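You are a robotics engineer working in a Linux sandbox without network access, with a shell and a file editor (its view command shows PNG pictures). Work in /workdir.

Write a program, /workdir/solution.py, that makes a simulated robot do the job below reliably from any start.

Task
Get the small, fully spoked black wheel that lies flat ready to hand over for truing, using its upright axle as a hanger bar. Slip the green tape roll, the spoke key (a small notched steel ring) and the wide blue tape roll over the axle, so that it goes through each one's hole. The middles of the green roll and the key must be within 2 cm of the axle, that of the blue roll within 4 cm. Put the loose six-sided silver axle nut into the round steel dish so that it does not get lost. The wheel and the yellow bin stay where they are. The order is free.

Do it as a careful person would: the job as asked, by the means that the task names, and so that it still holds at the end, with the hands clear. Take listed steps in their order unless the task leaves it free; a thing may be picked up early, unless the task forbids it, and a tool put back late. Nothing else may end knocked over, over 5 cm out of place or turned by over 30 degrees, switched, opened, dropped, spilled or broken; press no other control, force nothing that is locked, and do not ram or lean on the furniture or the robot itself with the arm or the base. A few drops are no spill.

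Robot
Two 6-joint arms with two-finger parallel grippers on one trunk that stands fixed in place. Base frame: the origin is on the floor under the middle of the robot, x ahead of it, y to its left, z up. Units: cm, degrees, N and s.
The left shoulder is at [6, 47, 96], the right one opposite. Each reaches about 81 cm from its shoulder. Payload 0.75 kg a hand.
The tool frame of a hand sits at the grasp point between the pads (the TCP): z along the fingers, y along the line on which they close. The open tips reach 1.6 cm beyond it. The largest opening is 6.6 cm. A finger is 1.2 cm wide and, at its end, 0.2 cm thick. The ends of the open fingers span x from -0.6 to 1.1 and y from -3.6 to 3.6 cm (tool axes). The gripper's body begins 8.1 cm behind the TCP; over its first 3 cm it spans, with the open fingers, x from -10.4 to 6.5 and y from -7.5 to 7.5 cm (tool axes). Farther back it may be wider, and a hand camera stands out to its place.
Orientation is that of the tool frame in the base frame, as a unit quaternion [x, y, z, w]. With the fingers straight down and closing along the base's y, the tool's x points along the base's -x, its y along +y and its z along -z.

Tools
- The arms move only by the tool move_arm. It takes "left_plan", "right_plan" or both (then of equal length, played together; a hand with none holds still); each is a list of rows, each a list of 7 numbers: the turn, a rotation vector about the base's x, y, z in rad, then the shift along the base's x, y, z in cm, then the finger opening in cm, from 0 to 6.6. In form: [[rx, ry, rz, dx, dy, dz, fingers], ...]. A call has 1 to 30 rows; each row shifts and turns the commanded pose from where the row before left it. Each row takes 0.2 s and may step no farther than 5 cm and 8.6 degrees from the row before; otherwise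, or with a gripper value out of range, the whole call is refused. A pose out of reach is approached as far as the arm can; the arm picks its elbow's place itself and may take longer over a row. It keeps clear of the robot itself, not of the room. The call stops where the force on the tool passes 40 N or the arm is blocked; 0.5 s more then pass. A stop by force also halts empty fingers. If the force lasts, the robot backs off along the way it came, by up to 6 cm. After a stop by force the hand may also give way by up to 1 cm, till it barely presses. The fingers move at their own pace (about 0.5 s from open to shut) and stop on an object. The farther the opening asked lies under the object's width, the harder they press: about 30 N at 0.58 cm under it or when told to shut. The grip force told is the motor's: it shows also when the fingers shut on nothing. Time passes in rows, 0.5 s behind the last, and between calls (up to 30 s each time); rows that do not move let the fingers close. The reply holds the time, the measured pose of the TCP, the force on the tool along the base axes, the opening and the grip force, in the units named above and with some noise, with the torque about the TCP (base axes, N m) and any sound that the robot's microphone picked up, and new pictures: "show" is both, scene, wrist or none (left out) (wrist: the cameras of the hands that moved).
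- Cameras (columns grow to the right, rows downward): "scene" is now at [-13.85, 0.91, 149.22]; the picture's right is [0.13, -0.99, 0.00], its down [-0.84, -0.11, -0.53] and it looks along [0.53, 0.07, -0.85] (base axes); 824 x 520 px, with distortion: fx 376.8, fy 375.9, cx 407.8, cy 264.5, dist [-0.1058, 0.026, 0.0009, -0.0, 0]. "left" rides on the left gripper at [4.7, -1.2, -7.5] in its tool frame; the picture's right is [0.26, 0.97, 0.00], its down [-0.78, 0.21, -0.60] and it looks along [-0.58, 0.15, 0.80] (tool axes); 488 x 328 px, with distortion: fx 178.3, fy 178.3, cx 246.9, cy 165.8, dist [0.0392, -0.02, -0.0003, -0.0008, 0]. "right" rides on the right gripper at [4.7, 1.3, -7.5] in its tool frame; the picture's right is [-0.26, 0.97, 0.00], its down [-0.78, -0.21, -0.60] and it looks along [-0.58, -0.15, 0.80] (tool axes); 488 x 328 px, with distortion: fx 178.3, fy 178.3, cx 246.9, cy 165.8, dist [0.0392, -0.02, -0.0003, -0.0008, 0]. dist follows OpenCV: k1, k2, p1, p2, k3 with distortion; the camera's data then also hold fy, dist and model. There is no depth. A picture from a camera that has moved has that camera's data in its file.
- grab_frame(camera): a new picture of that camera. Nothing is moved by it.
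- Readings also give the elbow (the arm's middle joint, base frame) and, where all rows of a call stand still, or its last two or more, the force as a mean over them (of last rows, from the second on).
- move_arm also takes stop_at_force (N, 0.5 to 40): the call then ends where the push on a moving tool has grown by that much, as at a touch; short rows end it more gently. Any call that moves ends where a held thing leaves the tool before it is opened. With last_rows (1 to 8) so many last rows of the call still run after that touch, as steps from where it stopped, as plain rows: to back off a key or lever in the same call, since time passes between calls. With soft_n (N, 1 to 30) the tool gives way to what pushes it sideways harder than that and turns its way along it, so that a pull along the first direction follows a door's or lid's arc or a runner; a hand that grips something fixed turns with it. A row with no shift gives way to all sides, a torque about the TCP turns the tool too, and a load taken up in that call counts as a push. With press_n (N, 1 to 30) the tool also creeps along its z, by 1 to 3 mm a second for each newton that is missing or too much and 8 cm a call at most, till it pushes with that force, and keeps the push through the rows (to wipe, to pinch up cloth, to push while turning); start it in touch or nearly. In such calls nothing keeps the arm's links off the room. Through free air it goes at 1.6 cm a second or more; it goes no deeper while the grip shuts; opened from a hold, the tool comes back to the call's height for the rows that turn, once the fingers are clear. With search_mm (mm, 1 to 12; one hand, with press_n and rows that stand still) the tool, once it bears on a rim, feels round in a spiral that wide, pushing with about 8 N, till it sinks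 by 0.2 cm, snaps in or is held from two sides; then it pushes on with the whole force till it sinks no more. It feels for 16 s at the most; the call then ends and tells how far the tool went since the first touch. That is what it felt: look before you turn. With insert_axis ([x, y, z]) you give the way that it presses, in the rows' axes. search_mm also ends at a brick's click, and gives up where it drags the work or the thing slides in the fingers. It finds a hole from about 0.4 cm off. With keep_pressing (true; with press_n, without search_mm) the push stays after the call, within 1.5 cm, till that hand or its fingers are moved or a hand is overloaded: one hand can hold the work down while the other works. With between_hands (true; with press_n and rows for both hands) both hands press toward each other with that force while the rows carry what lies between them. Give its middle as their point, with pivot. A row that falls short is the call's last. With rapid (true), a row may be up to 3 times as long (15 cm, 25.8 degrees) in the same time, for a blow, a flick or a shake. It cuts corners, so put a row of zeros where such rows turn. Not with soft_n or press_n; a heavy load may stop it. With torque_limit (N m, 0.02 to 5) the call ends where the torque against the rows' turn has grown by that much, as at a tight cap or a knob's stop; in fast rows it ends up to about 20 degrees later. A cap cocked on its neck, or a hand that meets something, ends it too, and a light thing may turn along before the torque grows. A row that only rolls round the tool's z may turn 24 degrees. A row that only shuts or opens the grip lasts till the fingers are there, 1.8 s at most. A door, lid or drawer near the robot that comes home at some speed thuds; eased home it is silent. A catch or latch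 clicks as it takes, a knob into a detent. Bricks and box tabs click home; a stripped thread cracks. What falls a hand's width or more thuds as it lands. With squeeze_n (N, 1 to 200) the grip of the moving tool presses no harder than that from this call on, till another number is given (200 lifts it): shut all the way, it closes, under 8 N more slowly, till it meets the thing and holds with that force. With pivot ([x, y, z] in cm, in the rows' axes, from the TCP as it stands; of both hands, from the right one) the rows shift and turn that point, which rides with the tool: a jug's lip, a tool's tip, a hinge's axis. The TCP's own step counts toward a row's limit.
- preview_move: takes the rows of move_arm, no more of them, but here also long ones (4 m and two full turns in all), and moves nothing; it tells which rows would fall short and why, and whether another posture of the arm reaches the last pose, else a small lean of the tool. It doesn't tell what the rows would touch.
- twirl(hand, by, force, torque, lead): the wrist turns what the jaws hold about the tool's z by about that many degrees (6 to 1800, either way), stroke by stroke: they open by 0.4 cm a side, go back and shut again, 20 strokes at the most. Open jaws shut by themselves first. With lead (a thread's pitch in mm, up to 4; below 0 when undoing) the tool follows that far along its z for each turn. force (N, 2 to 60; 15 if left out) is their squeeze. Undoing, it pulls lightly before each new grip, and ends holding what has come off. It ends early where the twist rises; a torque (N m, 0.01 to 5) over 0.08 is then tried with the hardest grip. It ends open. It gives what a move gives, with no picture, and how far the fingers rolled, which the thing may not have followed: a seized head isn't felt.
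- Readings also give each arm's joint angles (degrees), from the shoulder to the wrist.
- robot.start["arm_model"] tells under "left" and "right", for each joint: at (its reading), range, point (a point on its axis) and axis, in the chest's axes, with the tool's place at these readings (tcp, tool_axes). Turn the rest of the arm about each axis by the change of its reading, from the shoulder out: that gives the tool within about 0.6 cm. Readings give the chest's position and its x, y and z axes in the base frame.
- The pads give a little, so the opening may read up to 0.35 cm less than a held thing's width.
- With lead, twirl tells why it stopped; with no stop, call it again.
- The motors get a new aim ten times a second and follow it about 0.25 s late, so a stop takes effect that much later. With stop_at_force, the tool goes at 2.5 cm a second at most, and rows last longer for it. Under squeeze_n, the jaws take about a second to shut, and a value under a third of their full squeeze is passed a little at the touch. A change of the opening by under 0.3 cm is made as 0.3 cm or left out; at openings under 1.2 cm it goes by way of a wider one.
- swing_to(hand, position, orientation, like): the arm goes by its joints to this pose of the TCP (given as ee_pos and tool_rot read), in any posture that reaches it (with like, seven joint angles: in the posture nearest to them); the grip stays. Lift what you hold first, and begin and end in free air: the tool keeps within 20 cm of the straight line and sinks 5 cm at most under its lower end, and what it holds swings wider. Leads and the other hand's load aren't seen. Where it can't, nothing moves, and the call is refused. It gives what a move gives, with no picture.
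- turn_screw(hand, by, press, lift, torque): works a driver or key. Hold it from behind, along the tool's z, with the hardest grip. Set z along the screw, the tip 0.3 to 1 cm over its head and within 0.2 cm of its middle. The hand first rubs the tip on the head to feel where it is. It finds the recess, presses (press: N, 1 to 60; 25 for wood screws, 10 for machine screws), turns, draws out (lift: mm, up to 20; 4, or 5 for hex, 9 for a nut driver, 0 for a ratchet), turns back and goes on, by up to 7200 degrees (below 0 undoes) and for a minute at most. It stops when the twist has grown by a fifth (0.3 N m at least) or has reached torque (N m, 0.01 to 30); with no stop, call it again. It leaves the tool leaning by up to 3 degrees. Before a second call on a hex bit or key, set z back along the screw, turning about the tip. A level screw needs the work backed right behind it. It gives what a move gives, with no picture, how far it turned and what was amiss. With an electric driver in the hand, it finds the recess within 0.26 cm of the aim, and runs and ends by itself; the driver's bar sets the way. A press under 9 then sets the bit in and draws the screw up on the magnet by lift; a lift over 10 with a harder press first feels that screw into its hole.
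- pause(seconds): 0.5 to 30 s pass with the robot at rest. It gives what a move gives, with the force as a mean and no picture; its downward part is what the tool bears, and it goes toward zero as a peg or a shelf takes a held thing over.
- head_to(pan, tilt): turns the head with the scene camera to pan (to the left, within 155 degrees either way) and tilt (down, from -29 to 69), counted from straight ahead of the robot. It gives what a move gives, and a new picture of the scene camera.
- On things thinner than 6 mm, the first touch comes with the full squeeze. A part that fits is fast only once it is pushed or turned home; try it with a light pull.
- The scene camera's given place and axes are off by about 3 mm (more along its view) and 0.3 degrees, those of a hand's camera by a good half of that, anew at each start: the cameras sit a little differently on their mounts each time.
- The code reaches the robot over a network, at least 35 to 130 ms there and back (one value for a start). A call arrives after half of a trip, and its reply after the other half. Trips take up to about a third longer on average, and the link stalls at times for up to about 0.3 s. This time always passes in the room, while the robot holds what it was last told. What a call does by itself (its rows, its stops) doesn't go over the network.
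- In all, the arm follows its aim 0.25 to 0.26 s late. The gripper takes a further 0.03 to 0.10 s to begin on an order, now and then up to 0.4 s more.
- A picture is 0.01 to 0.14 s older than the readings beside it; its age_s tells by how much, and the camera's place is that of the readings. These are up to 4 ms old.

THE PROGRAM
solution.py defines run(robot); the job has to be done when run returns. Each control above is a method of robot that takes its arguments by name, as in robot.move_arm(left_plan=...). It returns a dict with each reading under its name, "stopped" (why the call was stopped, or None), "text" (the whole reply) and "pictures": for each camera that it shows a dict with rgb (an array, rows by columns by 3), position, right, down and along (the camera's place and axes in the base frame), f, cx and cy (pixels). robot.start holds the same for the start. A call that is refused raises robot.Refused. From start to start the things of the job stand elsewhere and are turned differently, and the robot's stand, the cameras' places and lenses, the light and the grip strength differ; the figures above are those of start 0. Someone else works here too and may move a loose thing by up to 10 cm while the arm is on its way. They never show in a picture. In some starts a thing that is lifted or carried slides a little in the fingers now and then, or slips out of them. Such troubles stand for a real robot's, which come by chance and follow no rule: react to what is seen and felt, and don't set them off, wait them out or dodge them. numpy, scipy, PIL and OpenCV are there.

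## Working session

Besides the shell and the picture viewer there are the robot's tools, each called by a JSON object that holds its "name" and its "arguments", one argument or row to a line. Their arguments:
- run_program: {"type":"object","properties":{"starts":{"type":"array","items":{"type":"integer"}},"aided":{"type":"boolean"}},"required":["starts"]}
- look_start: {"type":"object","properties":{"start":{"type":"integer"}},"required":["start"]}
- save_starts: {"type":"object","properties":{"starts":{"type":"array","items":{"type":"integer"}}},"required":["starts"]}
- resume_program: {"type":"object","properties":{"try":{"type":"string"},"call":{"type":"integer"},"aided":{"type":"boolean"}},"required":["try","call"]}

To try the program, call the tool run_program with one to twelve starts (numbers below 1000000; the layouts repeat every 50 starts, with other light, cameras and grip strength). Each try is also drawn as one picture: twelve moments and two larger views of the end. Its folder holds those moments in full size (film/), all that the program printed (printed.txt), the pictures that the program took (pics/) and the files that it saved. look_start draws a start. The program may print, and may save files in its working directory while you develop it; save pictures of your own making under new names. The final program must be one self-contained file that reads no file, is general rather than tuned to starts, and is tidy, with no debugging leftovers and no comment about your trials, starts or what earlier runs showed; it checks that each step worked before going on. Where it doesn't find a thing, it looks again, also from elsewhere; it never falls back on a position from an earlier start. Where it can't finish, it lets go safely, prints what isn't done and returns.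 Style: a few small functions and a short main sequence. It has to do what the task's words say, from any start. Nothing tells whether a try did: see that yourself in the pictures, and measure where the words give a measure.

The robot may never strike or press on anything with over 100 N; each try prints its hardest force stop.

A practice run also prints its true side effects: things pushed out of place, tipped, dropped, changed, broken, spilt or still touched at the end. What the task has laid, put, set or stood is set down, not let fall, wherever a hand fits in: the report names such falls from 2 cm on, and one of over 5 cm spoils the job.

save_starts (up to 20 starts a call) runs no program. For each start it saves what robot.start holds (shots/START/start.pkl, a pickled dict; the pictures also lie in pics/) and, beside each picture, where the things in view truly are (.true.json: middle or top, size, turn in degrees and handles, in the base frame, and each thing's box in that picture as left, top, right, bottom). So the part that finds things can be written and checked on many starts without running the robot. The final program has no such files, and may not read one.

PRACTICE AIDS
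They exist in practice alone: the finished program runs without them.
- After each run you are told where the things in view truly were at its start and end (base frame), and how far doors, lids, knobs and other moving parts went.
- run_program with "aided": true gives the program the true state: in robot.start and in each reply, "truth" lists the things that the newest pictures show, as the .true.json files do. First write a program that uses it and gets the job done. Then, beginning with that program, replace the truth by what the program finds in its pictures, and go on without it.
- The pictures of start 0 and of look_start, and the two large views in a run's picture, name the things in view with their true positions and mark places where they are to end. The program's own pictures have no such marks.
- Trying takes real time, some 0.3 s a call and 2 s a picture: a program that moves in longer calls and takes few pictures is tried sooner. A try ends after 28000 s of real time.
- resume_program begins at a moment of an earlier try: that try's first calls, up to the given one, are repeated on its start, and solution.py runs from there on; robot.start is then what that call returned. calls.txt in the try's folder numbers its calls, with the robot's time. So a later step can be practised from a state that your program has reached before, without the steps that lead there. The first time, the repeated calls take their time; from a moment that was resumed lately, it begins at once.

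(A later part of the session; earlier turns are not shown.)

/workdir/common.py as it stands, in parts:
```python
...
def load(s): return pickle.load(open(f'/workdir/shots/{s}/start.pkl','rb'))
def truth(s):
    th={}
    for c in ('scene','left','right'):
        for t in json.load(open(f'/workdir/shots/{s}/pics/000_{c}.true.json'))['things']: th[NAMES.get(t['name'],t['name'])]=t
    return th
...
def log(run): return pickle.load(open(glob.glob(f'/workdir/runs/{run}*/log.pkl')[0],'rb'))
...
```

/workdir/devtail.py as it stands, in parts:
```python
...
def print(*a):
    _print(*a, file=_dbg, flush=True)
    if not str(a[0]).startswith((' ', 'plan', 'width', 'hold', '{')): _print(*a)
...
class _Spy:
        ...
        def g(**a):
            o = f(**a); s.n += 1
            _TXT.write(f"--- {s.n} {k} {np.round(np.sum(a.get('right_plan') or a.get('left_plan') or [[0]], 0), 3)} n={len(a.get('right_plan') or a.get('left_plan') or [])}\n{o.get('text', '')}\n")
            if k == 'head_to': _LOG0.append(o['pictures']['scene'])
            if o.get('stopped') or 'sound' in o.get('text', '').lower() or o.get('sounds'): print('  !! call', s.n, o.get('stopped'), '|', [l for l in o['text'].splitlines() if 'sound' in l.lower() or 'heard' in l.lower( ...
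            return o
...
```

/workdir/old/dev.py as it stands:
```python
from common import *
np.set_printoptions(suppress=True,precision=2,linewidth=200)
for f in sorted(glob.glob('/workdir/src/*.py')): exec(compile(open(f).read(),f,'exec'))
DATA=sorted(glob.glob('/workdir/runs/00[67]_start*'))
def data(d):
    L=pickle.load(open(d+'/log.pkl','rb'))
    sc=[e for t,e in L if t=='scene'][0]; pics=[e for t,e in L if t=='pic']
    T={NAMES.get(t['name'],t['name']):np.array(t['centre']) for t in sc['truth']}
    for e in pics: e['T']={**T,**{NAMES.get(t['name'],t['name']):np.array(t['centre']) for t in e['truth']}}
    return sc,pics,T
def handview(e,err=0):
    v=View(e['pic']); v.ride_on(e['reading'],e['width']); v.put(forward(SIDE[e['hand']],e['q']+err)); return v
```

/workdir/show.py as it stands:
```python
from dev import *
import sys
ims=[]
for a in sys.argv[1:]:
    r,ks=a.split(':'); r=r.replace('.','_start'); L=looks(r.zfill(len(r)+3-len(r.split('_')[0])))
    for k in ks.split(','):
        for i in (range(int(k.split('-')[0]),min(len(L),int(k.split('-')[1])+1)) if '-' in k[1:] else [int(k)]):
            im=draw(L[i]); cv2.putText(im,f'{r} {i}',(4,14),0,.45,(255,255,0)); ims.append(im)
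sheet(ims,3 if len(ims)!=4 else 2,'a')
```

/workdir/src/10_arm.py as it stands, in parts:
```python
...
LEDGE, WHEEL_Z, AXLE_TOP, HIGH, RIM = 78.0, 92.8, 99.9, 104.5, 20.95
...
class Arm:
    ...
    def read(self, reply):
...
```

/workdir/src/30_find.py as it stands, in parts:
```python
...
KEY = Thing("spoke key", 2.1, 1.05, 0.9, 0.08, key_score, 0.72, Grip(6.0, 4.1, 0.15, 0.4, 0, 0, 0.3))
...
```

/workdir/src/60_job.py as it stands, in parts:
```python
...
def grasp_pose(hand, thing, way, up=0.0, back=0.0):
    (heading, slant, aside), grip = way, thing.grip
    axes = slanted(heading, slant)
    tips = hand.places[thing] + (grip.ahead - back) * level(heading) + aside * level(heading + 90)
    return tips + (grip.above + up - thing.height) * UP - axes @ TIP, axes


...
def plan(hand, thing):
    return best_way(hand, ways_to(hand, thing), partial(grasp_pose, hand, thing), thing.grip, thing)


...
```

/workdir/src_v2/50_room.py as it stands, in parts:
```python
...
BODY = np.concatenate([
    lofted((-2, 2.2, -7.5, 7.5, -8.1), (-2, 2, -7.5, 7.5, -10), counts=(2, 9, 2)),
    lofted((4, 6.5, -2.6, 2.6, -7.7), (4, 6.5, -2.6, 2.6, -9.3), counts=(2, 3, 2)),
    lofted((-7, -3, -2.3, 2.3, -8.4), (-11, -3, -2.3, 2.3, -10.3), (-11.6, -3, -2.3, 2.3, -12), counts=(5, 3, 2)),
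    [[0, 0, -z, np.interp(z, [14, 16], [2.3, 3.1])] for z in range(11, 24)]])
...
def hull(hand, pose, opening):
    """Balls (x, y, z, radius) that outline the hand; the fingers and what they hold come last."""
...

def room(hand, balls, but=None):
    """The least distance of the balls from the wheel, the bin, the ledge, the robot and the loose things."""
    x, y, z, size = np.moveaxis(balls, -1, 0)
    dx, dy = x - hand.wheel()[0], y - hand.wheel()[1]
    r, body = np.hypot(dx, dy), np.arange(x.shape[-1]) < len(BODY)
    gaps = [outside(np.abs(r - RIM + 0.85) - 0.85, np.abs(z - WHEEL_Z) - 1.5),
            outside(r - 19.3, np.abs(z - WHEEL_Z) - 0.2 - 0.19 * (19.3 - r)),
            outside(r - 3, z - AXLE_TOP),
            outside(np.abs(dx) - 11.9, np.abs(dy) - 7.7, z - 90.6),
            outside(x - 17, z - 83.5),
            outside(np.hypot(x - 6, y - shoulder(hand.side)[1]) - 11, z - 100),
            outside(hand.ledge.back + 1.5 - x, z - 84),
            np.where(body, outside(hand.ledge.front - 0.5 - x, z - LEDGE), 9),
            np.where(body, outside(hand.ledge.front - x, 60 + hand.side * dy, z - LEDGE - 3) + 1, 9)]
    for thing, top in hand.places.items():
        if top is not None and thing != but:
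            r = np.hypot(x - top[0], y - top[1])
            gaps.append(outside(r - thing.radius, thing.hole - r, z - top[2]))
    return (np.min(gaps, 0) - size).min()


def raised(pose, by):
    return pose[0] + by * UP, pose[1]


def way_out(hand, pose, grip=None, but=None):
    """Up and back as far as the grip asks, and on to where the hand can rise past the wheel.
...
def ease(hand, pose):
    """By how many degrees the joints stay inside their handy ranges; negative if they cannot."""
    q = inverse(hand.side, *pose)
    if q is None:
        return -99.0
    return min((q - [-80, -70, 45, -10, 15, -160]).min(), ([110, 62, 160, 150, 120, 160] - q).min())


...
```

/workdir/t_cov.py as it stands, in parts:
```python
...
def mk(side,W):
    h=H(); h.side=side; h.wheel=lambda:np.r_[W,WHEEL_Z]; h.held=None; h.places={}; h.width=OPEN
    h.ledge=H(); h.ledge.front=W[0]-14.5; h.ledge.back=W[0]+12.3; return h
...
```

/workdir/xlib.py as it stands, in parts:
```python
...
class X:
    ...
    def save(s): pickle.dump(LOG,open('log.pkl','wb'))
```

```bash
cd /workdir && cat t_hug.py | head -40; grep -h -A12 "^plan spoke" runs/012_start10/dbg.txt runs/012_start30/dbg.txt | grep -v "true W" | cut -c1-200; python3 - <<'E'
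from common import *
import numpy as np
for s in range(40):
    T=truth(s); W=np.array(T['wheel']['centre'])[:2] if isinstance(T['wheel'],dict) else T['wheel'][:2]
    o=[]
    for n in ('blue','green','key','nut','dish'):
        if n in T:
            c=(np.array(T[n]['centre']) if isinstance(T[n],dict) else T[n])[:2]-W
            o.append(f"{n} {c[0]:6.1f} {c[1]:6.1f}")
        else: o.append(n+' '*14)
    print(s,W,' | '.join(o))
E
```

```text
from t_cov import *
import time
h=mk(-1,np.array([45.,-5])); W=np.array([45.,-5,0])
for dy in (32,45,60):
  for r in (8.5,9.5,11):
    out=[]
    for a in range(0,360,45):
        D=W+[-2,dy,82.2]; n=D+r*level(a); n[2]=78.9
        h.places={NUT:n,DISH:D}; t=time.time()
        try: way,sp=plan(h,NUT)
        except Trouble: way,sp=(0,0),-9
        out.append('%4d:%5.1f(%4d,%2d)'%(a,sp,way[0],way[1]))
    print(dy,r,*out,round(time.time()-t,1))
for st in [(-2, 11, 105, 72, 43),(-3, 11, 105, 75, 42)]:
    print(st,[(round(ease(h,station(h,*st)))) for h in HS])
plan spoke key (np.int64(60), 49, 0) -0.48 [ -7.5  -12.99   0.3 ]
  look 19 r t=124 tcp-W [  2.   -26.34  86.07] w 6.6 F 6 ledge (14, 13, 0.08, 0.08) rim None {'key': [10.1, -12.2, 78.9]}
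  look 20 r t=127 tcp-W [  2.45 -26.07  81.1 ] w 6.0 F 11 ledge (4, 0, 0) rim None {}
  look 21 r t=134 tcp-W [  8.07 -16.76  79.62] w 6.0 F 18 ledge (0, 0, 0) rim None {'key': [10.1, -12.4, 78.9]}
  look 22 r t=137 tcp-W [  9.82 -13.13  79.62] w 5.96 F 22 ledge (0, 0, 0) rim None {'key': [10.0, -12.5, 78.9]}
width 3.91 [0.33 0.14 0.58]
  look 23 r t=158 tcp-W [ -0.04  -0.66 104.74] w 3.91 F 9 ledge (0, 0, 0) rim 66 {}
       held est [ -0.13  -0.13 103.41]
--
plan spoke key (np.int64(60), 49, 0) -0.43 [ -8.   -13.86   0.3 ]
  look 21 r t=133 tcp-W [  1.76 -26.53  85.96] w 6.59 F 6 ledge (13, 13, 0.08, 0.05) rim None {'key': [10.3, -11.6, 78.9]}
  look 22 r t=136 tcp-W [  1.92 -26.16  80.94] w 6.01 F 12 ledge (4, 0, 0) rim None {}
  look 23 r t=143 tcp-W [  8.12 -15.99  79.73] w 6.01 F 18 ledge (0, 0, 0) rim None {'key': [10.3, -11.7, 78.9]}
  look 24 r t=146 tcp-W [  9.78 -12.33  79.69] w 5.93 F 27 ledge (0, 0, 0) rim None {'key': [10.2, -11.8, 78.9]}
width 4.06 [0.26 0.16 0.6 ]
  look 25 r t=167 tcp-W [ -0.07  -0.64 104.75] w 4.06 F 8 ledge (0, 0, 0) rim 66 {}
       held est [ -0.02  -0.12 103.4 ]
0 [50.  0.] blue   -7.5  -41.8 | green    1.0  -24.6 | key    9.1  -40.0 | nut   10.5   26.3 | dish    0.9   40.3
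1 [45. -5.] blue    0.0  -47.3 | green    3.3  -36.8 | key    2.3  -21.8 | nut    0.8   31.8 | dish   -7.8   51.9
2 [50. -5.] blue   -4.0  -36.7 | green   -6.2  -13.6 | key    6.9  -21.1 | nut   10.3   48.9 | dish   -5.3   46.0
3 [ 45. -10.] blue    0.0  -50.3 | green  -10.1  -37.4 | key   -2.9  -28.3 | nut    8.4   21.3 | dish   -5.9   46.5
4 [50. -5.] blue    3.8  -33.3 | green   -9.1  -20.0 | key    6.1  -20.9 | nut    3.8   25.1 | dish   -1.4   53.3
5 [40. -5.] blue   -5.0  -44.6 | green   -6.0  -31.7 | key    6.1  -21.5 | nut    5.4   20.5 | dish   -4.9   44.2
6 [50. -5.] blue   -4.3  -41.2 | green   -0.3  -18.3 | key    9.5  -18.9 | nut    9.1   52.0 | dish   -5.2   62.4
7 [45.  0.] blue   -4.4  -31.7 | green   -9.0  -15.8 | key    7.4  -17.4 | nut    9.7   49.2 | dish   -1.3   68.7
8 [ 45. -10.] blue   -7.7  -41.7 | green    0.0  -14.4 | key   -3.0  -23.9 | nut    9.6   49.9 | dish   -8.4   57.4
9 [ 45. -10.] blue   -1.9  -39.9 | green  -12.1  -17.4 | key    6.0  -12.8 | nut   -0.6   41.5 | dish   -2.8   62.4
10 [45. -5.] blue   -3.3  -37.9 | green   -9.6  -13.3 | key    9.9  -12.4 | nut   -5.7   46.0 | dish    5.5   67.0
11 [45.  0.] blue    2.6  -39.8 | green   -8.9  -17.4 | key    7.5  -18.6 | nut    0.3   42.4 | dish    1.9   65.1
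12 [40. -5.] blue   -7.4  -40.7 | green   -4.7  -17.4 | key    6.8  -20.0 | nut   -7.0   39.2 | dish    0.3   59.1
13 [45. -5.] blue    3.9  -36.3 | green  -11.3  -25.4 | key    4.5  -15.2 | nut   10.4   47.2 | dish   -5.4   60.3
14 [40. -5.] blue   -1.6  -45.7 | green  -10.8  -31.8 | key   -1.0  -23.8 | nut    9.9   34.4 | dish   -7.6   53.3
15 [45. -5.] blue    1.3  -38.6 | green  -10.0  -32.6 | key    0.2  -20.9 | nut   -0.3   34.9 | dish   -3.4   58.7
16 [45. -5.] blue    0.0  -48.4 | green   -3.6  -27.2 | key    0.9  -37.7 | nut    4.2   11.3 | dish   -3.6   42.8
17 [40. -5.] blue   -8.3  -36.9 | green   -7.1  -22.7 | key   -0.9  -12.9 | nut    5.7   34.7 | dish    3.8   58.6
18 [45.  0.] blue    0.0  -48.9 | green   -1.8  -36.3 | key    1.4  -24.0 | nut    2.0   16.3 | dish   -7.6   45.9
19 [45. -5.] blue    0.0  -51.3 | green   -4.1  -34.7 | key    7.8  -41.7 | nut   -2.6   24.2 | dish    2.8   39.1
20 [50.  0.] blue    0.0  -50.9 | green   -7.3  -39.7 | key    8.0  -41.2 | nut    1.1   19.3 | dish   -8.0   41.6
21 [50. -5.] blue    3.0  -31.9 | green  -11.5  -24.9 | key   -2.4  -14.0 | nut    8.7   39.5 | dish    0.2   59.0
22 [50.  0.] blue   -4.0  -41.2 | green  -11.9  -26.0 | key   -2.8  -14.5 | nut   -1.4   30.3 | dish   -5.9   51.1
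23 [40.  0.] blue    1.8  -44.5 | green    4.4  -28.2 | key   -7.6  -16.3 | nut    1.7   34.5 | dish   -6.6   48.6
24 [45. -5.] blue    0.0  -55.4 | green   -3.7  -35.7 | key    6.0  -31.2 | nut    5.7   12.5 | dish   -2.2   26.2
25 [ 45. -10.] blue   -3.9  -44.4 | green   -8.9  -18.3 | key    0.6  -19.4 | nut    6.7   53.4 | dish   -7.0   53.3
26 [50.  0.] blue    0.4  -37.4 | green   -0.3  -16.8 | key    0.3  -26.1 | nut    1.5   48.5 | dish   -1.9   62.5
27 [ 45. -10.] blue   -3.9  -37.2 | green   -3.7  -14.9 | key    2.5  -24.6 | nut    7.4   38.3 | dish   -7.3   49.2
28 [ 45. -10.] blue    2.6  -45.6 | green  -10.9  -40.8 | key    6.2  -27.7 | nut    5.1   15.5 | dish   -3.7   47.6
29 [45. -5.] blue    1.4  -44.1 | green   -4.5  -17.2 | key    8.4  -17.2 | nut    8.7   44.7 | dish    6.5   63.1
30 [50. -5.] blue   -0.7  -37.7 | green  -11.8  -15.1 | key   10.2  -11.8 | nut    5.4   38.3 | dish   -4.2   64.9
31 [45. -5.] blue   -7.0  -29.9 | green  -10.9  -16.1 | key    9.9  -19.8 | nut    9.7   33.6 | dish   -1.1   63.1
32 [50. -5.] blue    0.0  -49.8 | green  -10.6  -27.6 | key   -8.2  -38.4 | nut   10.7   37.9 | dish   -3.6   46.9
33 [45. -5.] blue    4.7  -34.0 | green  -10.0  -29.9 | key    8.7  -14.7 | nut   -5.9   41.5 | dish    8.2   59.4
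34 [40. -5.] blue    0.0  -54.8 | green  -11.1  -33.2 | key    5.6  -43.9 | nut   -0.9   20.3 | dish    2.5   43.0
35 [40. -5.] blue    0.9  -42.8 | green   -8.6  -25.2 | key    4.8  -22.1 | nut   10.4   30.0 | dish   -5.8   33.8
36 [45.  0.] blue    0.0  -48.0 | green   -8.3  -30.2 | key    6.9  -23.2 | nut   -1.0   16.1 | dish   -0.2   26.7
37 [40. -5.] blue   -3.9  -43.9 | green   -5.1  -26.8 | key    9.1  -37.7 | nut   -3.8   34.7 | dish   -5.3   52.4
38 [ 40. -10.] blue    0.0  -49.1 | green    1.2  -38.5 | key   -2.4  -29.5 | nut   -4.5   26.4 | dish   -1.6   43.6
39 [50. -5.] blue   -1.7  -46.0 | green   -9.4  -18.8 | key    0.0  -31.7 | nut  -11.6   36.7 | dish   -3.2   50.0
```

```bash
cd /workdir && python3 - <<'E'
from dev import *
import pickle
S,L=pickle.load(open('runs/012_start10/log.pkl','rb'))
ims=[cv2.resize(np.asarray(S[-1]['rgb']),None,fx=1.6,fy=1.6)]
from PIL import Image
Image.fromarray(ims[0]).save('v/b.png')
E
python3 show.py 12.10:18-23
```

```text
(no output)
```

View /workdir/v/b.png

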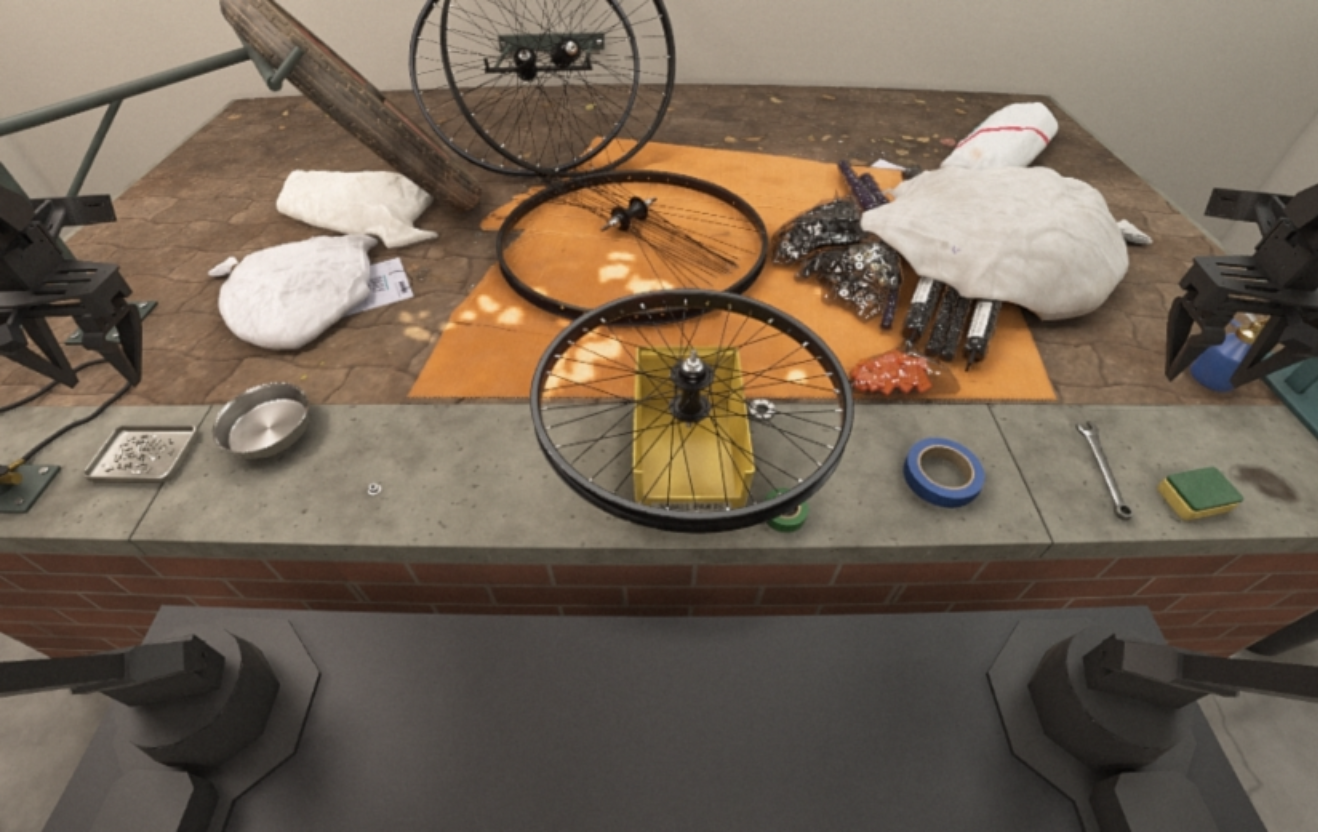

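View /workdir/v/a.png

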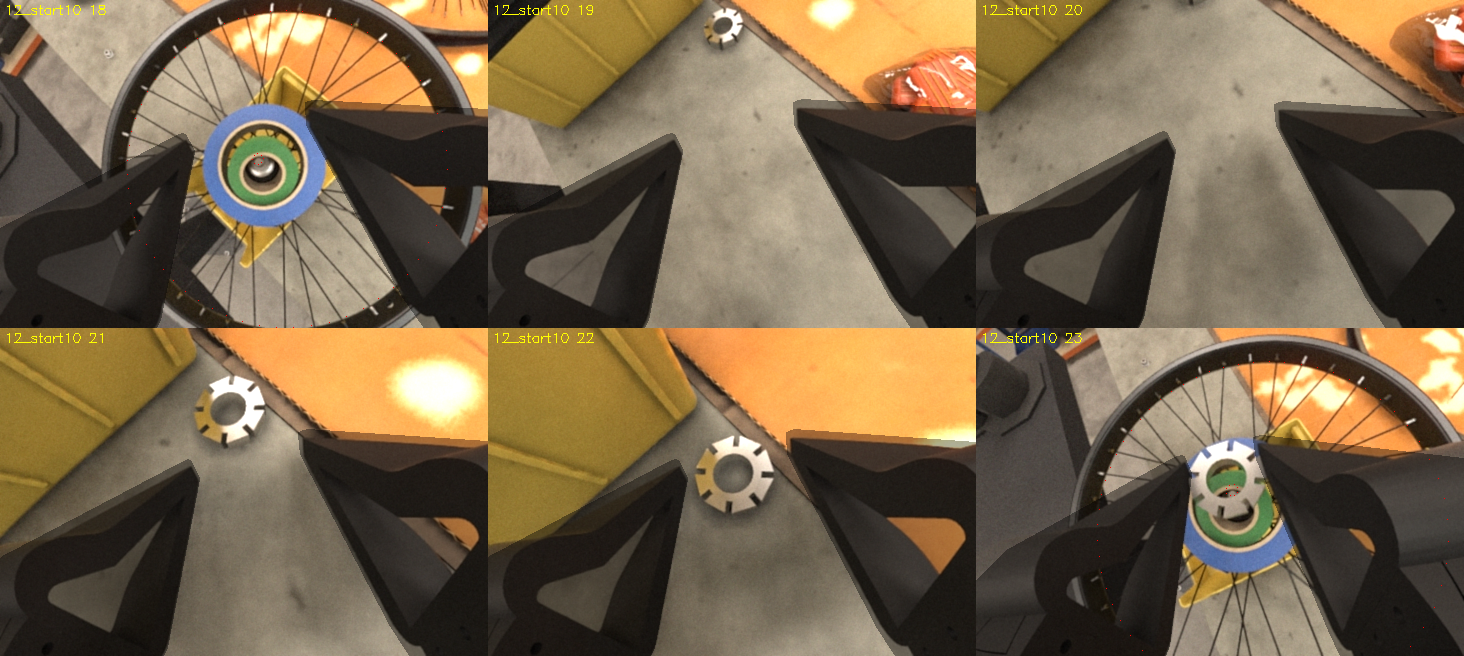

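```bash
cd /workdir && cat > t_corner.py <<'E'
from t_cov import *
import inspect
src=open('src/50_room.py').read()
a=src.index('def room'); b=src.index('def raised')
exec(src[a:b].replace('def room','def room2').replace("return (np.min(gaps, 0) - size).min()","return [(round(float((g-size).min()),2), int(np.unravel_index((g-size).argmin(),g.shape)[-1])) for g in gaps]"))
print(len(BODY), [ (i,BODY[i].round(1).tolist()) for i in range(len(BODY)-13,len(BODY))])
for W in ((45,-5),(50,-5),(50,0),(40,-10)):
    h=mk(1,np.array(W,float)); h.places={KEY:np.r_[np.array(W)+[10.2,-11.8],78.9]}
    print(W, plan(h,KEY))
    for hd in (50,60,70,80,90,100):
        for sl in (45,47,49):
            P=grasp_pose(h,KEY,(hd,sl,0)); g,_=way_out(h,P,KEY.grip,KEY)
            print('  ',hd,sl,'ease',[round(ease(h,p)) for p in (P,g,raised(g,HIGH-g[0][2]))],room2(h,hull(h,P,6.0),KEY))
E
python3 t_corner.py | head -42
```

```text
121 [(108, [0.0, 0.0, -11.0, 2.3]), (109, [0.0, 0.0, -12.0, 2.3]), (110, [0.0, 0.0, -13.0, 2.3]), (111, [0.0, 0.0, -14.0, 2.3]), (112, [0.0, 0.0, -15.0, 2.7]), (113, [0.0, 0.0, -16.0, 3.1]), (114, [0.0, 0.0, -17.0, 3.1]), (115, [0.0, 0.0, -18.0, 3.1]), (116, [0.0, 0.0, -19.0, 3.1]), (117, [0.0, 0.0, -20.0, 3.1]), (118, [0.0, 0.0, -21.0, 3.1]), (119, [0.0, 0.0, -22.0, 3.1]), (120, [0.0, 0.0, -23.0, 3.1])]
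(45, -5) ((np.int64(65), 47, 0), np.float64(-0.3027493589252499))
   50 45 ease [2, 16, 30] [(-2.4, 114), (-0.16, 114), (7.8, 9), (1.18, 156), (25.25, 93), (27.87, 120), (0.41, 124), (0.77, 63), (9.0, 121)]
   50 47 ease [3, 18, 29] [(-1.97, 114), (0.42, 114), (8.0, 9), (1.2, 156), (25.23, 93), (27.33, 120), (0.43, 124), (0.21, 63), (9.0, 121)]
   50 49 ease [5, 21, 27] [(-1.46, 114), (1.01, 114), (8.17, 184), (1.22, 156), (25.22, 93), (26.82, 120), (0.44, 124), (-0.36, 63), (9.0, 121)]
   60 45 ease [11, 20, 40] [(-1.29, 113), (1.14, 113), (8.79, 176), (1.53, 156), (27.14, 18), (29.46, 120), (0.02, 148), (0.77, 63), (9.0, 121)]
   60 47 ease [12, 22, 39] [(-0.8, 113), (1.4, 45), (8.88, 172), (1.55, 156), (27.01, 18), (29.0, 120), (0.1, 148), (0.21, 63), (9.0, 121)]
   60 49 ease [13, 24, 38] [(-0.29, 113), (1.57, 45), (8.95, 172), (1.58, 156), (26.89, 18), (28.56, 120), (0.2, 148), (-0.36, 63), (9.0, 121)]
   70 45 ease [19, 27, 49] [(-0.07, 113), (1.36, 45), (9.25, 160), (1.97, 156), (28.04, 18), (31.57, 120), (-0.57, 144), (0.77, 63), (9.0, 121)]
   70 47 ease [18, 28, 49] [(0.39, 113), (1.53, 45), (9.26, 156), (1.99, 156), (27.95, 18), (31.2, 120), (-0.7, 8), (0.21, 63), (9.0, 121)]
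   70 49 ease [18, 27, 48] [(0.88, 113), (1.72, 45), (9.27, 156), (2.01, 156), (27.86, 18), (30.86, 120), (-0.64, 8), (-0.36, 63), (9.0, 121)]
   80 45 ease [15, 22, 35] [(0.86, 47), (1.48, 45), (9.45, 156), (2.47, 156), (29.25, 18), (34.07, 120), (-0.91, 150), (0.77, 63), (9.0, 121)]
   80 47 ease [15, 22, 36] [(0.98, 47), (1.66, 45), (9.47, 156), (2.49, 156), (29.2, 18), (33.81, 120), (-0.92, 144), (0.21, 63), (9.0, 121)]
   80 49 ease [15, 21, 37] [(1.11, 47), (1.86, 45), (9.48, 156), (2.51, 156), (29.15, 18), (33.57, 120), (-1.01, 8), (-0.36, 63), (9.0, 121)]
   90 45 ease [12, 15, 19] [(0.86, 47), (1.6, 45), (9.77, 156), (3.01, 155), (30.7, 0), (35.69, 18), (-2.1, 150), (0.77, 63), (9.0, 121)]
   90 47 ease [11, 15, 20] [(0.98, 47), (1.79, 45), (9.79, 156), (3.04, 155), (30.7, 0), (35.58, 18), (-2.1, 150), (0.21, 63), (9.0, 121)]
   90 49 ease [11, 14, 21] [(1.11, 47), (1.99, 45), (9.81, 156), (3.06, 155), (30.7, 0), (35.49, 18), (-2.1, 150), (-0.36, 63), (9.0, 121)]
   100 45 ease [7, 8, -3] [(0.86, 47), (1.72, 45), (10.19, 156), (2.73, 123), (31.81, 9), (36.73, 18), (-2.86, 150), (0.77, 63), (9.0, 121)]
   100 47 ease [6, 7, -2] [(0.98, 47), (1.91, 45), (10.21, 156), (2.75, 123), (31.84, 9), (36.67, 18), (-3.1, 150), (0.21, 63), (9.0, 121)]
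   100 49 ease [6, 6, -1] [(1.11, 47), (2.12, 45), (10.23, 156), (2.77, 123), (31.87, 9), (36.62, 18), (-3.15, 150), (-0.36, 63), (9.0, 121)]
(50, -5) ((np.int64(65), 47, 0), np.float64(-0.3027493589252499))
   50 45 ease [5, 14, 31] [(-2.4, 114), (-0.16, 114), (7.8, 9), (1.18, 156), (30.25, 93), (32.47, 120), (0.41, 124), (0.77, 63), (9.0, 121)]
   50 47 ease [5, 16, 30] [(-1.97, 114), (0.42, 114), (8.0, 9), (1.2, 156), (30.23, 93), (31.95, 120), (0.43, 124), (0.21, 63), (9.0, 121)]
   50 49 ease [6, 19, 29] [(-1.46, 114), (1.01, 114), (8.17, 184), (1.22, 156), (30.22, 93), (31.45, 120), (0.44, 124), (-0.36, 63), (9.0, 121)]
   60 45 ease [14, 21, 42] [(-1.29, 113), (1.14, 113), (8.79, 176), (1.53, 156), (32.14, 18), (34.16, 120), (0.02, 148), (0.77, 63), (9.0, 121)]
   60 47 ease [14, 22, 41] [(-0.8, 113), (1.4, 45), (8.88, 172), (1.55, 156), (32.01, 18), (33.72, 120), (0.1, 148), (0.21, 63), (9.0, 121)]
   60 49 ease [14, 24, 40] [(-0.29, 113), (1.57, 45), (8.95, 172), (1.58, 156), (31.89, 18), (33.29, 120), (0.2, 148), (-0.36, 63), (9.0, 121)]
   70 45 ease [11, 23, 35] [(-0.07, 113), (1.36, 45), (9.25, 160), (1.97, 156), (33.04, 18), (36.34, 120), (-0.57, 144), (0.77, 63), (9.0, 121)]
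   70 47 ease [11, 22, 37] [(0.39, 113), (1.53, 45), (9.26, 156), (1.99, 156), (32.94, 18), (35.99, 120), (-0.7, 8), (0.21, 63), (9.0, 121)]
   70 49 ease [11, 22, 38] [(0.88, 113), (1.72, 45), (9.27, 156), (2.01, 156), (32.86, 18), (35.66, 120), (-0.64, 8), (-0.36, 63), (9.0, 121)]
   80 45 ease [7, 15, 18] [(0.86, 47), (1.48, 45), (9.45, 156), (2.47, 156), (34.25, 18), (38.89, 120), (-0.91, 150), (0.77, 63), (9.0, 121)]
   80 47 ease [7, 15, 19] [(0.98, 47), (1.66, 45), (9.47, 156), (2.49, 156), (34.19, 18), (38.65, 120), (-0.92, 144), (0.21, 63), (9.0, 121)]
   80 49 ease [7, 14, 20] [(1.11, 47), (1.86, 45), (9.48, 156), (2.51, 156), (34.15, 18), (38.41, 120), (-1.01, 8), (-0.36, 63), (9.0, 121)]
   90 45 ease [2, 7, -7] [(0.86, 47), (1.6, 45), (9.77, 156), (3.01, 155), (35.7, 0), (40.2, 18), (-2.1, 150), (0.77, 63), (9.0, 121)]
   90 47 ease [2, 6, -5] [(0.98, 47), (1.79, 45), (9.79, 156), (3.04, 155), (35.7, 0), (40.11, 18), (-2.1, 150), (0.21, 63), (9.0, 121)]
   90 49 ease [1, 5, -3] [(1.11, 47), (1.99, 45), (9.81, 156), (3.06, 155), (35.7, 0), (40.02, 18), (-2.1, 150), (-0.36, 63), (9.0, 121)]
   100 45 ease [-7, -6, -99] [(0.86, 47), (1.72, 45), (10.19, 156), (2.73, 123), (36.79, 9), (41.32, 18), (-2.86, 150), (0.77, 63), (9.0, 121)]
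   100 47 ease [-7, -7, -99] [(0.98, 47), (1.91, 45), (10.21, 156), (2.75, 123), (36.82, 9), (41.27, 18), (-3.1, 150), (0.21, 63), (9.0, 121)]
   100 49 ease [-7, -7, -99] [(1.11, 47), (2.12, 45), (10.23, 156), (2.77, 123), (36.86, 9), (41.22, 18), (-3.15, 150), (-0.36, 63), (9.0, 121)]
(50, 0) ((np.int64(65), 47, 0), np.float64(-0.3027493589252499))
   50 45 ease [4, 10, 26] [(-2.4, 114), (-0.16, 114), (7.8, 9), (1.18, 156), (30.25, 93), (34.54, 120), (0.41, 124), (0.77, 63), (9.0, 121)]
   50 47 ease [3, 12, 25] [(-1.97, 114), (0.42, 114), (8.0, 9), (1.2, 156), (30.23, 93), (33.99, 120), (0.43, 124), (0.21, 63), (9.0, 121)]Exception ignored on flushing sys.stdout:
BrokenPipeError: [Errno 32] Broken pipe
```

```bash
cd /workdir && grep -B8 -A8 "left the tool" runs/022_start14/dbg.txt | cut -c1-260 | head -40; grep -B24 "left the tool" runs/022_start14/texts.txt | grep -E "^---|right_ee_pos|right_width"; for d in runs/01[1-4]*; do grep -H -B4 "!! call.*left the tool" $d/dbg.txt | grep -E "width|!!" | cut -c1-120; done
```

```text
       true W [40. -5.] {'green': ([-10.8, -31.8, 78.9], 0, 58.0), 'key': ([-1.0, -23.8, 78.4], 0, -10.0), 'blue': ([-1.6, -45.7, 79.2], 0, 172.0)}
  look 4 r t=36 tcp-W [ -5.4  -43.64  84.46] w 4.0 F 7 ledge (48, 44, 0.07, 0.04) rim None {'green': [-10.5, -31.7, 79.9], 'blue': [-1.3, -45.5, 80.5]}
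       true W [40. -5.] {'green': ([-10.8, -31.8, 78.9], 0, 58.0), 'key': ([-1.0, -23.8, 78.4], 0, -10.0), 'blue': ([-1.6, -45.7, 79.2], 0, 172.0)}
  look 5 r t=39 tcp-W [ -5.51 -43.63  82.86] w 4.0 F 8 ledge (39, 36, 0.05, 0.04) rim None {'green': [-10.5, -31.8, 79.9], 'blue': [-1.3, -45.5, 80.5]}
       true W [40. -5.] {'green': ([-10.8, -31.8, 78.9], 0, 58.0), 'key': ([-1.0, -23.8, 78.4], 0, -10.0), 'blue': ([-1.6, -45.7, 79.2], 0, 172.0)}
  look 6 r t=41 tcp-W [ -5.52 -43.59  82.83] w 4.0 F 9 ledge (39, 35, 0.05, 0.04) rim None {'green': [-10.5, -31.8, 79.9], 'blue': [-1.3, -45.5, 80.5]}
       true W [40. -5.] {'green': ([-10.8, -31.8, 78.9], 0, 58.0), 'key': ([-1.0, -23.8, 78.4], 0, -10.0), 'blue': ([-1.6, -45.7, 79.2], 0, 172.0)}
width 1.95 [ 0.08  0.13 -0.06]
  !! call 27 stopped in row 7 (right hand): the held thing left the tool; the commanded pose is now the measured one | []
again: right arm stopped: stopped in row 7 (right hand): the held thing left the tool; the commanded pose is now the measured one
  look 7 r t=58 tcp-W [ -0.67  -0.17 106.18] w 6.6 F 17 ledge (0, 0, 0) rim 102 {'key': [-0.9, -23.9, 78.9]}
       true W [40. -5.] {'green': ([-14.3, -27.9, 78.9], 0, 42.0), 'key': ([-1.0, -23.8, 78.4], 0, -10.0), 'blue': ([-4.8, -39.8, 79.2], 0, -170.0)}
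hold: hangs blue tape roll [-4.1   0.35  5.35] 0.1
  look 8 r t=62 tcp-W [ -2.06  -1.83 107.92] w 6.6 F 18 ledge (0, 0, 0) rim 102 {'key': [-0.8, -23.8, 78.9]}
       true W [40. -5.] {'green': ([-14.3, -27.9, 78.9], 0, 42.0), 'key': ([-1.0, -23.8, 78.4], 0, -10.0), 'blue': ([-4.8, -39.8, 79.2], 0, -170.0)}
hold: hangs blue tape roll [-4.69 -2.86  5.35] 0.07
  look 9 r t=68 tcp-W [ -2.56 -37.28  97.13] w 6.6 F 7 ledge (54, 53, 0.08, 0.04) rim None {'blue': [-4.5, -39.7, 80.5], 'key': [-0.8, -23.7, 78.9]}
       true W [40. -5.] {'green': ([-14.3, -27.9, 78.9], 0, 42.0), 'key': ([-1.0, -23.8, 78.4], 0, -10.0), 'blue': ([-4.8, -39.8, 79.2], 0, -170.0)}
--- 27 move_arm [-0.03  0.   -0.03 -0.28 -0.25 24.83  0.  ] n=10
right_ee_pos: [33.69, -48.24, 97.98]
right_width: 0.0
runs/011_start2/dbg.txt-width 1.76 [ 0.08 -0.01  0.05]
runs/011_start2/dbg.txt:  !! call 36 stopped in row 4 (right hand): the held thing left the tool; the commanded pose is 
runs/011_start6/dbg.txt-width 4.05 [0.11 0.11 0.13]
runs/011_start6/dbg.txt:  !! call 89 stopped in row 4 (right hand): the held thing left the tool; the commanded pose is 
runs/012_start13/dbg.txt-width 3.96 [-0.    0.05  0.04]
runs/012_start13/dbg.txt:  !! call 87 stopped in row 4 (right hand): the held thing left the tool; the commanded pose is
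runs/014_start19/dbg.txt-width 3.94 [-0.11 -0.06 -0.01]
runs/014_start19/dbg.txt:  !! call 84 stopped in row 6 (right hand): the held thing left the tool; the commanded pose is
runs/014_start19/dbg.txt-width 4.06 [ 0.04 -0.03  0.03]
runs/014_start19/dbg.txt:  !! call 120 stopped in row 4 (right hand): the held thing left the tool; the commanded pose i
runs/014_start19/dbg.txt-width 4.07 [-0.    0.08 -0.03]
runs/014_start19/dbg.txt:  !! call 156 stopped in row 8 (right hand): the held thing left the tool; the commanded pose i
runs/014_start86/dbg.txt-width 1.73 [ 0.07  0.   -0.01]
runs/014_start86/dbg.txt:  !! call 27 stopped in row 10 (right hand): the held thing left the tool; the commanded pose i
runs/014_start86/dbg.txt-width 5.88 [-0.17  0.06 -0.03]
runs/014_start86/dbg.txt:  !! call 81 stopped in row 10 (right hand): the held thing left the tool; the commanded pose i
```

```bash
cd /workdir && ls runs/014_start86 runs/021_start86; cat runs/014_start86/printed.txt | head -20; grep -A3 -B3 "!! call" runs/014_start86/dbg.txt runs/014_start19/dbg.txt | cut -c1-250 | head -70; cat x6.py
```

```text
runs/014_start86:
calls.txt
dbg.txt
film
film.png
log.pkl
pics
printed.txt
solution.py

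runs/021_start86:
calls.txt
film
film.png
printed.txt
solution.py
again: right arm stopped: stopped in row 10 (right hand): the held thing left the tool; the commanded pose is now the measured one
again: right arm stopped: stopped in row 10 (right hand): the held thing left the tool; the commanded pose is now the measured one
again: there is no room for the hand at the green tape roll
again: there is no room for the hand at the green tape roll
again: there is no room for the hand at the green tape roll
again: there is no room for the hand at the green tape roll
again: there is no room for the hand at the green tape roll
again: there is no room for the hand at the green tape roll
again: there is no room for the hand at the green tape roll
again: there is no room for the hand at the green tape roll
again: there is no room for the hand at the green tape roll
again: there is no room for the hand at the green tape roll
again: there is no room for the hand at the green tape roll
again: there is no room for the hand at the green tape roll
again: there is no room for the hand at the green tape roll
again: there is no room for the hand at the green tape roll
again: there is no room for the hand at the green tape roll
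again: the steel dish is not where it was
done: the blue tape roll is on the axle
NOT DONE: the green tape roll is on the axle
runs/014_start86/dbg.txt-  look 6 r t=41 tcp-W [ -3.93 -45.16  82.65] w 4.0 F 2 ledge (43, 37, 0.04, 0.04) rim None {'blue': [0.0, -47.9, 80.5], 'green': [-8.3, -30.1, 79.9]}
runs/014_start86/dbg.txt-       true W [45.  0.] {'green': ([-8.3, -30.2, 78.9], 0, 54.0), 'key': ([6.9, -23.2, 78.4], 0, 40.0), 'blue': ([0.0, -48.0, 79.2], 0, -90.0)}
runs/014_start86/dbg.txt-width 1.73 [ 0.07  0.   -0.01]
runs/014_start86/dbg.txt:  !! call 27 stopped in row 10 (right hand): the held thing left the tool; the commanded pose is now the measured one | ['heard: thud']
runs/014_start86/dbg.txt-again: right arm stopped: stopped in row 10 (right hand): the held thing left the tool; the commanded pose is now the measured one
runs/014_start86/dbg.txt-  look 7 r t=59 tcp-W [ -0.98  -0.16 106.2 ] w 6.6 F 23 ledge (0, 0, 0) rim 107 {}
runs/014_start86/dbg.txt-       true W [45.  0.] {'green': ([-8.3, -30.2, 78.9], 0, 54.0), 'key': ([6.9, -23.2, 78.4], 0, 40.0), 'blue': ([4.5, -47.9, 79.2], 0, -64.0)}
--
runs/014_start86/dbg.txt-  look 21 r t=134 tcp-W [ -8.71 -30.8   79.83] w 6.58 F 9 ledge (24, 24, 0.03, 0.03) rim None {'green': [-8.4, -30.2, 79.9]}
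runs/014_start86/dbg.txt-       true W [45.  0.] {'green': ([-8.3, -30.2, 78.9], 0, 54.0), 'key': ([6.9, -23.2, 78.4], 0, 40.0), 'blue': ([0.1, 0.1, 96.9], 0, -40.0)}
runs/014_start86/dbg.txt-width 5.88 [-0.17  0.06 -0.03]
runs/014_start86/dbg.txt:  !! call 81 stopped in row 10 (right hand): the held thing left the tool; the commanded pose is now the measured one | ['heard: thud']
runs/014_start86/dbg.txt-again: right arm stopped: stopped in row 10 (right hand): the held thing left the tool; the commanded pose is now the measured one
runs/014_start86/dbg.txt-  look 22 r t=151 tcp-W [ -0.85   0.18 105.71] w 6.56 F 19 ledge (0, 0, 0) rim 106 {}
runs/014_start86/dbg.txt-       true W [45.  0.] {'green': ([10.9, -13.1, 79.2], 176, 5.0), 'key': ([6.9, -23.2, 78.4], 0, 40.0), 'blue': ([0.1, 0.1, 96.9], 0, -40.0)}
--
runs/014_start19/dbg.txt-  look 23 r t=138 tcp-W [  7.4  -42.13  79.69] w 6.0 F 16 ledge (17, 15, 0.06, 0.05) rim None {'key': [7.8, -41.6, 78.9]}
runs/014_start19/dbg.txt-       true W [45. -5.] {'green': ([-0.5, 0.6, 97.8], 23, 88.0), 'key': ([7.8, -41.7, 78.4], 0, -2.0), 'blue': ([-0.4, 0.4, 96.9], 2, -72.0)}
runs/014_start19/dbg.txt-width 3.94 [-0.11 -0.06 -0.01]
runs/014_start19/dbg.txt:  !! call 84 stopped in row 6 (right hand): the held thing left the tool; the commanded pose is now the measured one | []
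runs/014_start19/dbg.txt-again: right arm stopped: stopped in row 6 (right hand): the held thing left the tool; the commanded pose is now the measured one
runs/014_start19/dbg.txt-  look 24 r t=154 tcp-W [ -0.74   0.07 106.29] w 6.6 F 9 ledge (0, 0, 0) rim 104 {}
runs/014_start19/dbg.txt-hold: hangs spoke key [-4.23 -0.95  6.9 ] 0.46
--
runs/014_start19/dbg.txt-  look 32 r t=190 tcp-W [  6.91 -38.46  79.66] w 6.0 F 10 ledge (13, 12, 0.06, 0.05) rim None {'key': [7.5, -38.2, 78.9]}
runs/014_start19/dbg.txt-  look 33 r t=193 tcp-W [  6.98 -38.49  79.67] w 6.0 F 9 ledge (13, 12, 0.06, 0.06) rim None {'key': [7.5, -38.2, 78.9]}
runs/014_start19/dbg.txt-width 4.06 [ 0.04 -0.03  0.03]
runs/014_start19/dbg.txt:  !! call 120 stopped in row 4 (right hand): the held thing left the tool; the commanded pose is now the measured one | []
runs/014_start19/dbg.txt-again: right arm stopped: stopped in row 4 (right hand): the held thing left the tool; the commanded pose is now the measured one
runs/014_start19/dbg.txt-  look 34 r t=210 tcp-W [ -1.17  -0.19 105.72] w 6.6 F 14 ledge (0, 0, 0) rim 104 {}
runs/014_start19/dbg.txt-hold: hangs spoke key [-4.24 -0.94  6.9 ] 0.46
--
runs/014_start19/dbg.txt-  look 42 r t=245 tcp-W [  6.47 -38.17  79.69] w 6.0 F 11 ledge (17, 16, 0.07, 0.05) rim None {'key': [7.0, -37.8, 78.9]}
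runs/014_start19/dbg.txt-  look 43 r t=247 tcp-W [  6.51 -38.16  79.63] w 6.0 F 10 ledge (17, 16, 0.06, 0.05) rim None {'key': [7.0, -37.8, 78.9]}
runs/014_start19/dbg.txt-width 4.07 [-0.    0.08 -0.03]
runs/014_start19/dbg.txt:  !! call 156 stopped in row 8 (right hand): the held thing left the tool; the commanded pose is now the measured one | ['heard: thud, thud']
runs/014_start19/dbg.txt-again: right arm stopped: stopped in row 8 (right hand): the held thing left the tool; the commanded pose is now the measured one
runs/014_start19/dbg.txt-  look 44 r t=264 tcp-W [ -1.01  -0.27 105.46] w 6.6 F 18 ledge (0, 0, 0) rim 105 {}
runs/014_start19/dbg.txt-       true W [45. -5.] {'green': ([-0.5, 0.6, 97.8], 23, 88.0), 'key': ([17.9, -14.5, 78.9], 0, -11.0), 'blue': ([-0.4, 0.4, 96.9], 2, -72.0)}


def rel(hand, name):
    hand.play([], 1, show="wrist")
    t = [t for t in hand.reply["truth"] if _SHORT.get(t["name"]) == name]
    p, R = hand.pose()
    return (np.array(t[0]["centre"]) - p, t[0]["tilt"]) if t else (np.full(3, np.nan), 0)


def run(robot):
    left, hand = set_up(robot)
    for thing, name in [(KEY, "key"), (GREEN, "green"), (BLUE, "blue")] * 4:
        out = []
        try:
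            if hand.held:
                let_go(hand, hand.held.thing.grip.opening, hand.held.thing.grip.lift)
            search(hand, thing)
            pick(hand, thing, plan(hand, thing)[0])
            r0, _ = rel(hand, name)
            p, R = hand.pose()
            for k in range(5):
                travel(hand, (np.r_[hand.wheel()[:2] + [-2, -34 - 16 * (k % 2)], 90], R))
                r, tilt = rel(hand, name)
                out.append(f"{r[2] - r0[2]:.2f}/{tilt}")
            put_back(hand)
        except Trouble as t:
            out.append(str(t)[18:75] + f" z={hand.pose()[0][2]:.1f}")
            if "sight" in str(t): del hand.places[thing]
        except KeyError:
            continue
        print("cycle", name, *out)
```

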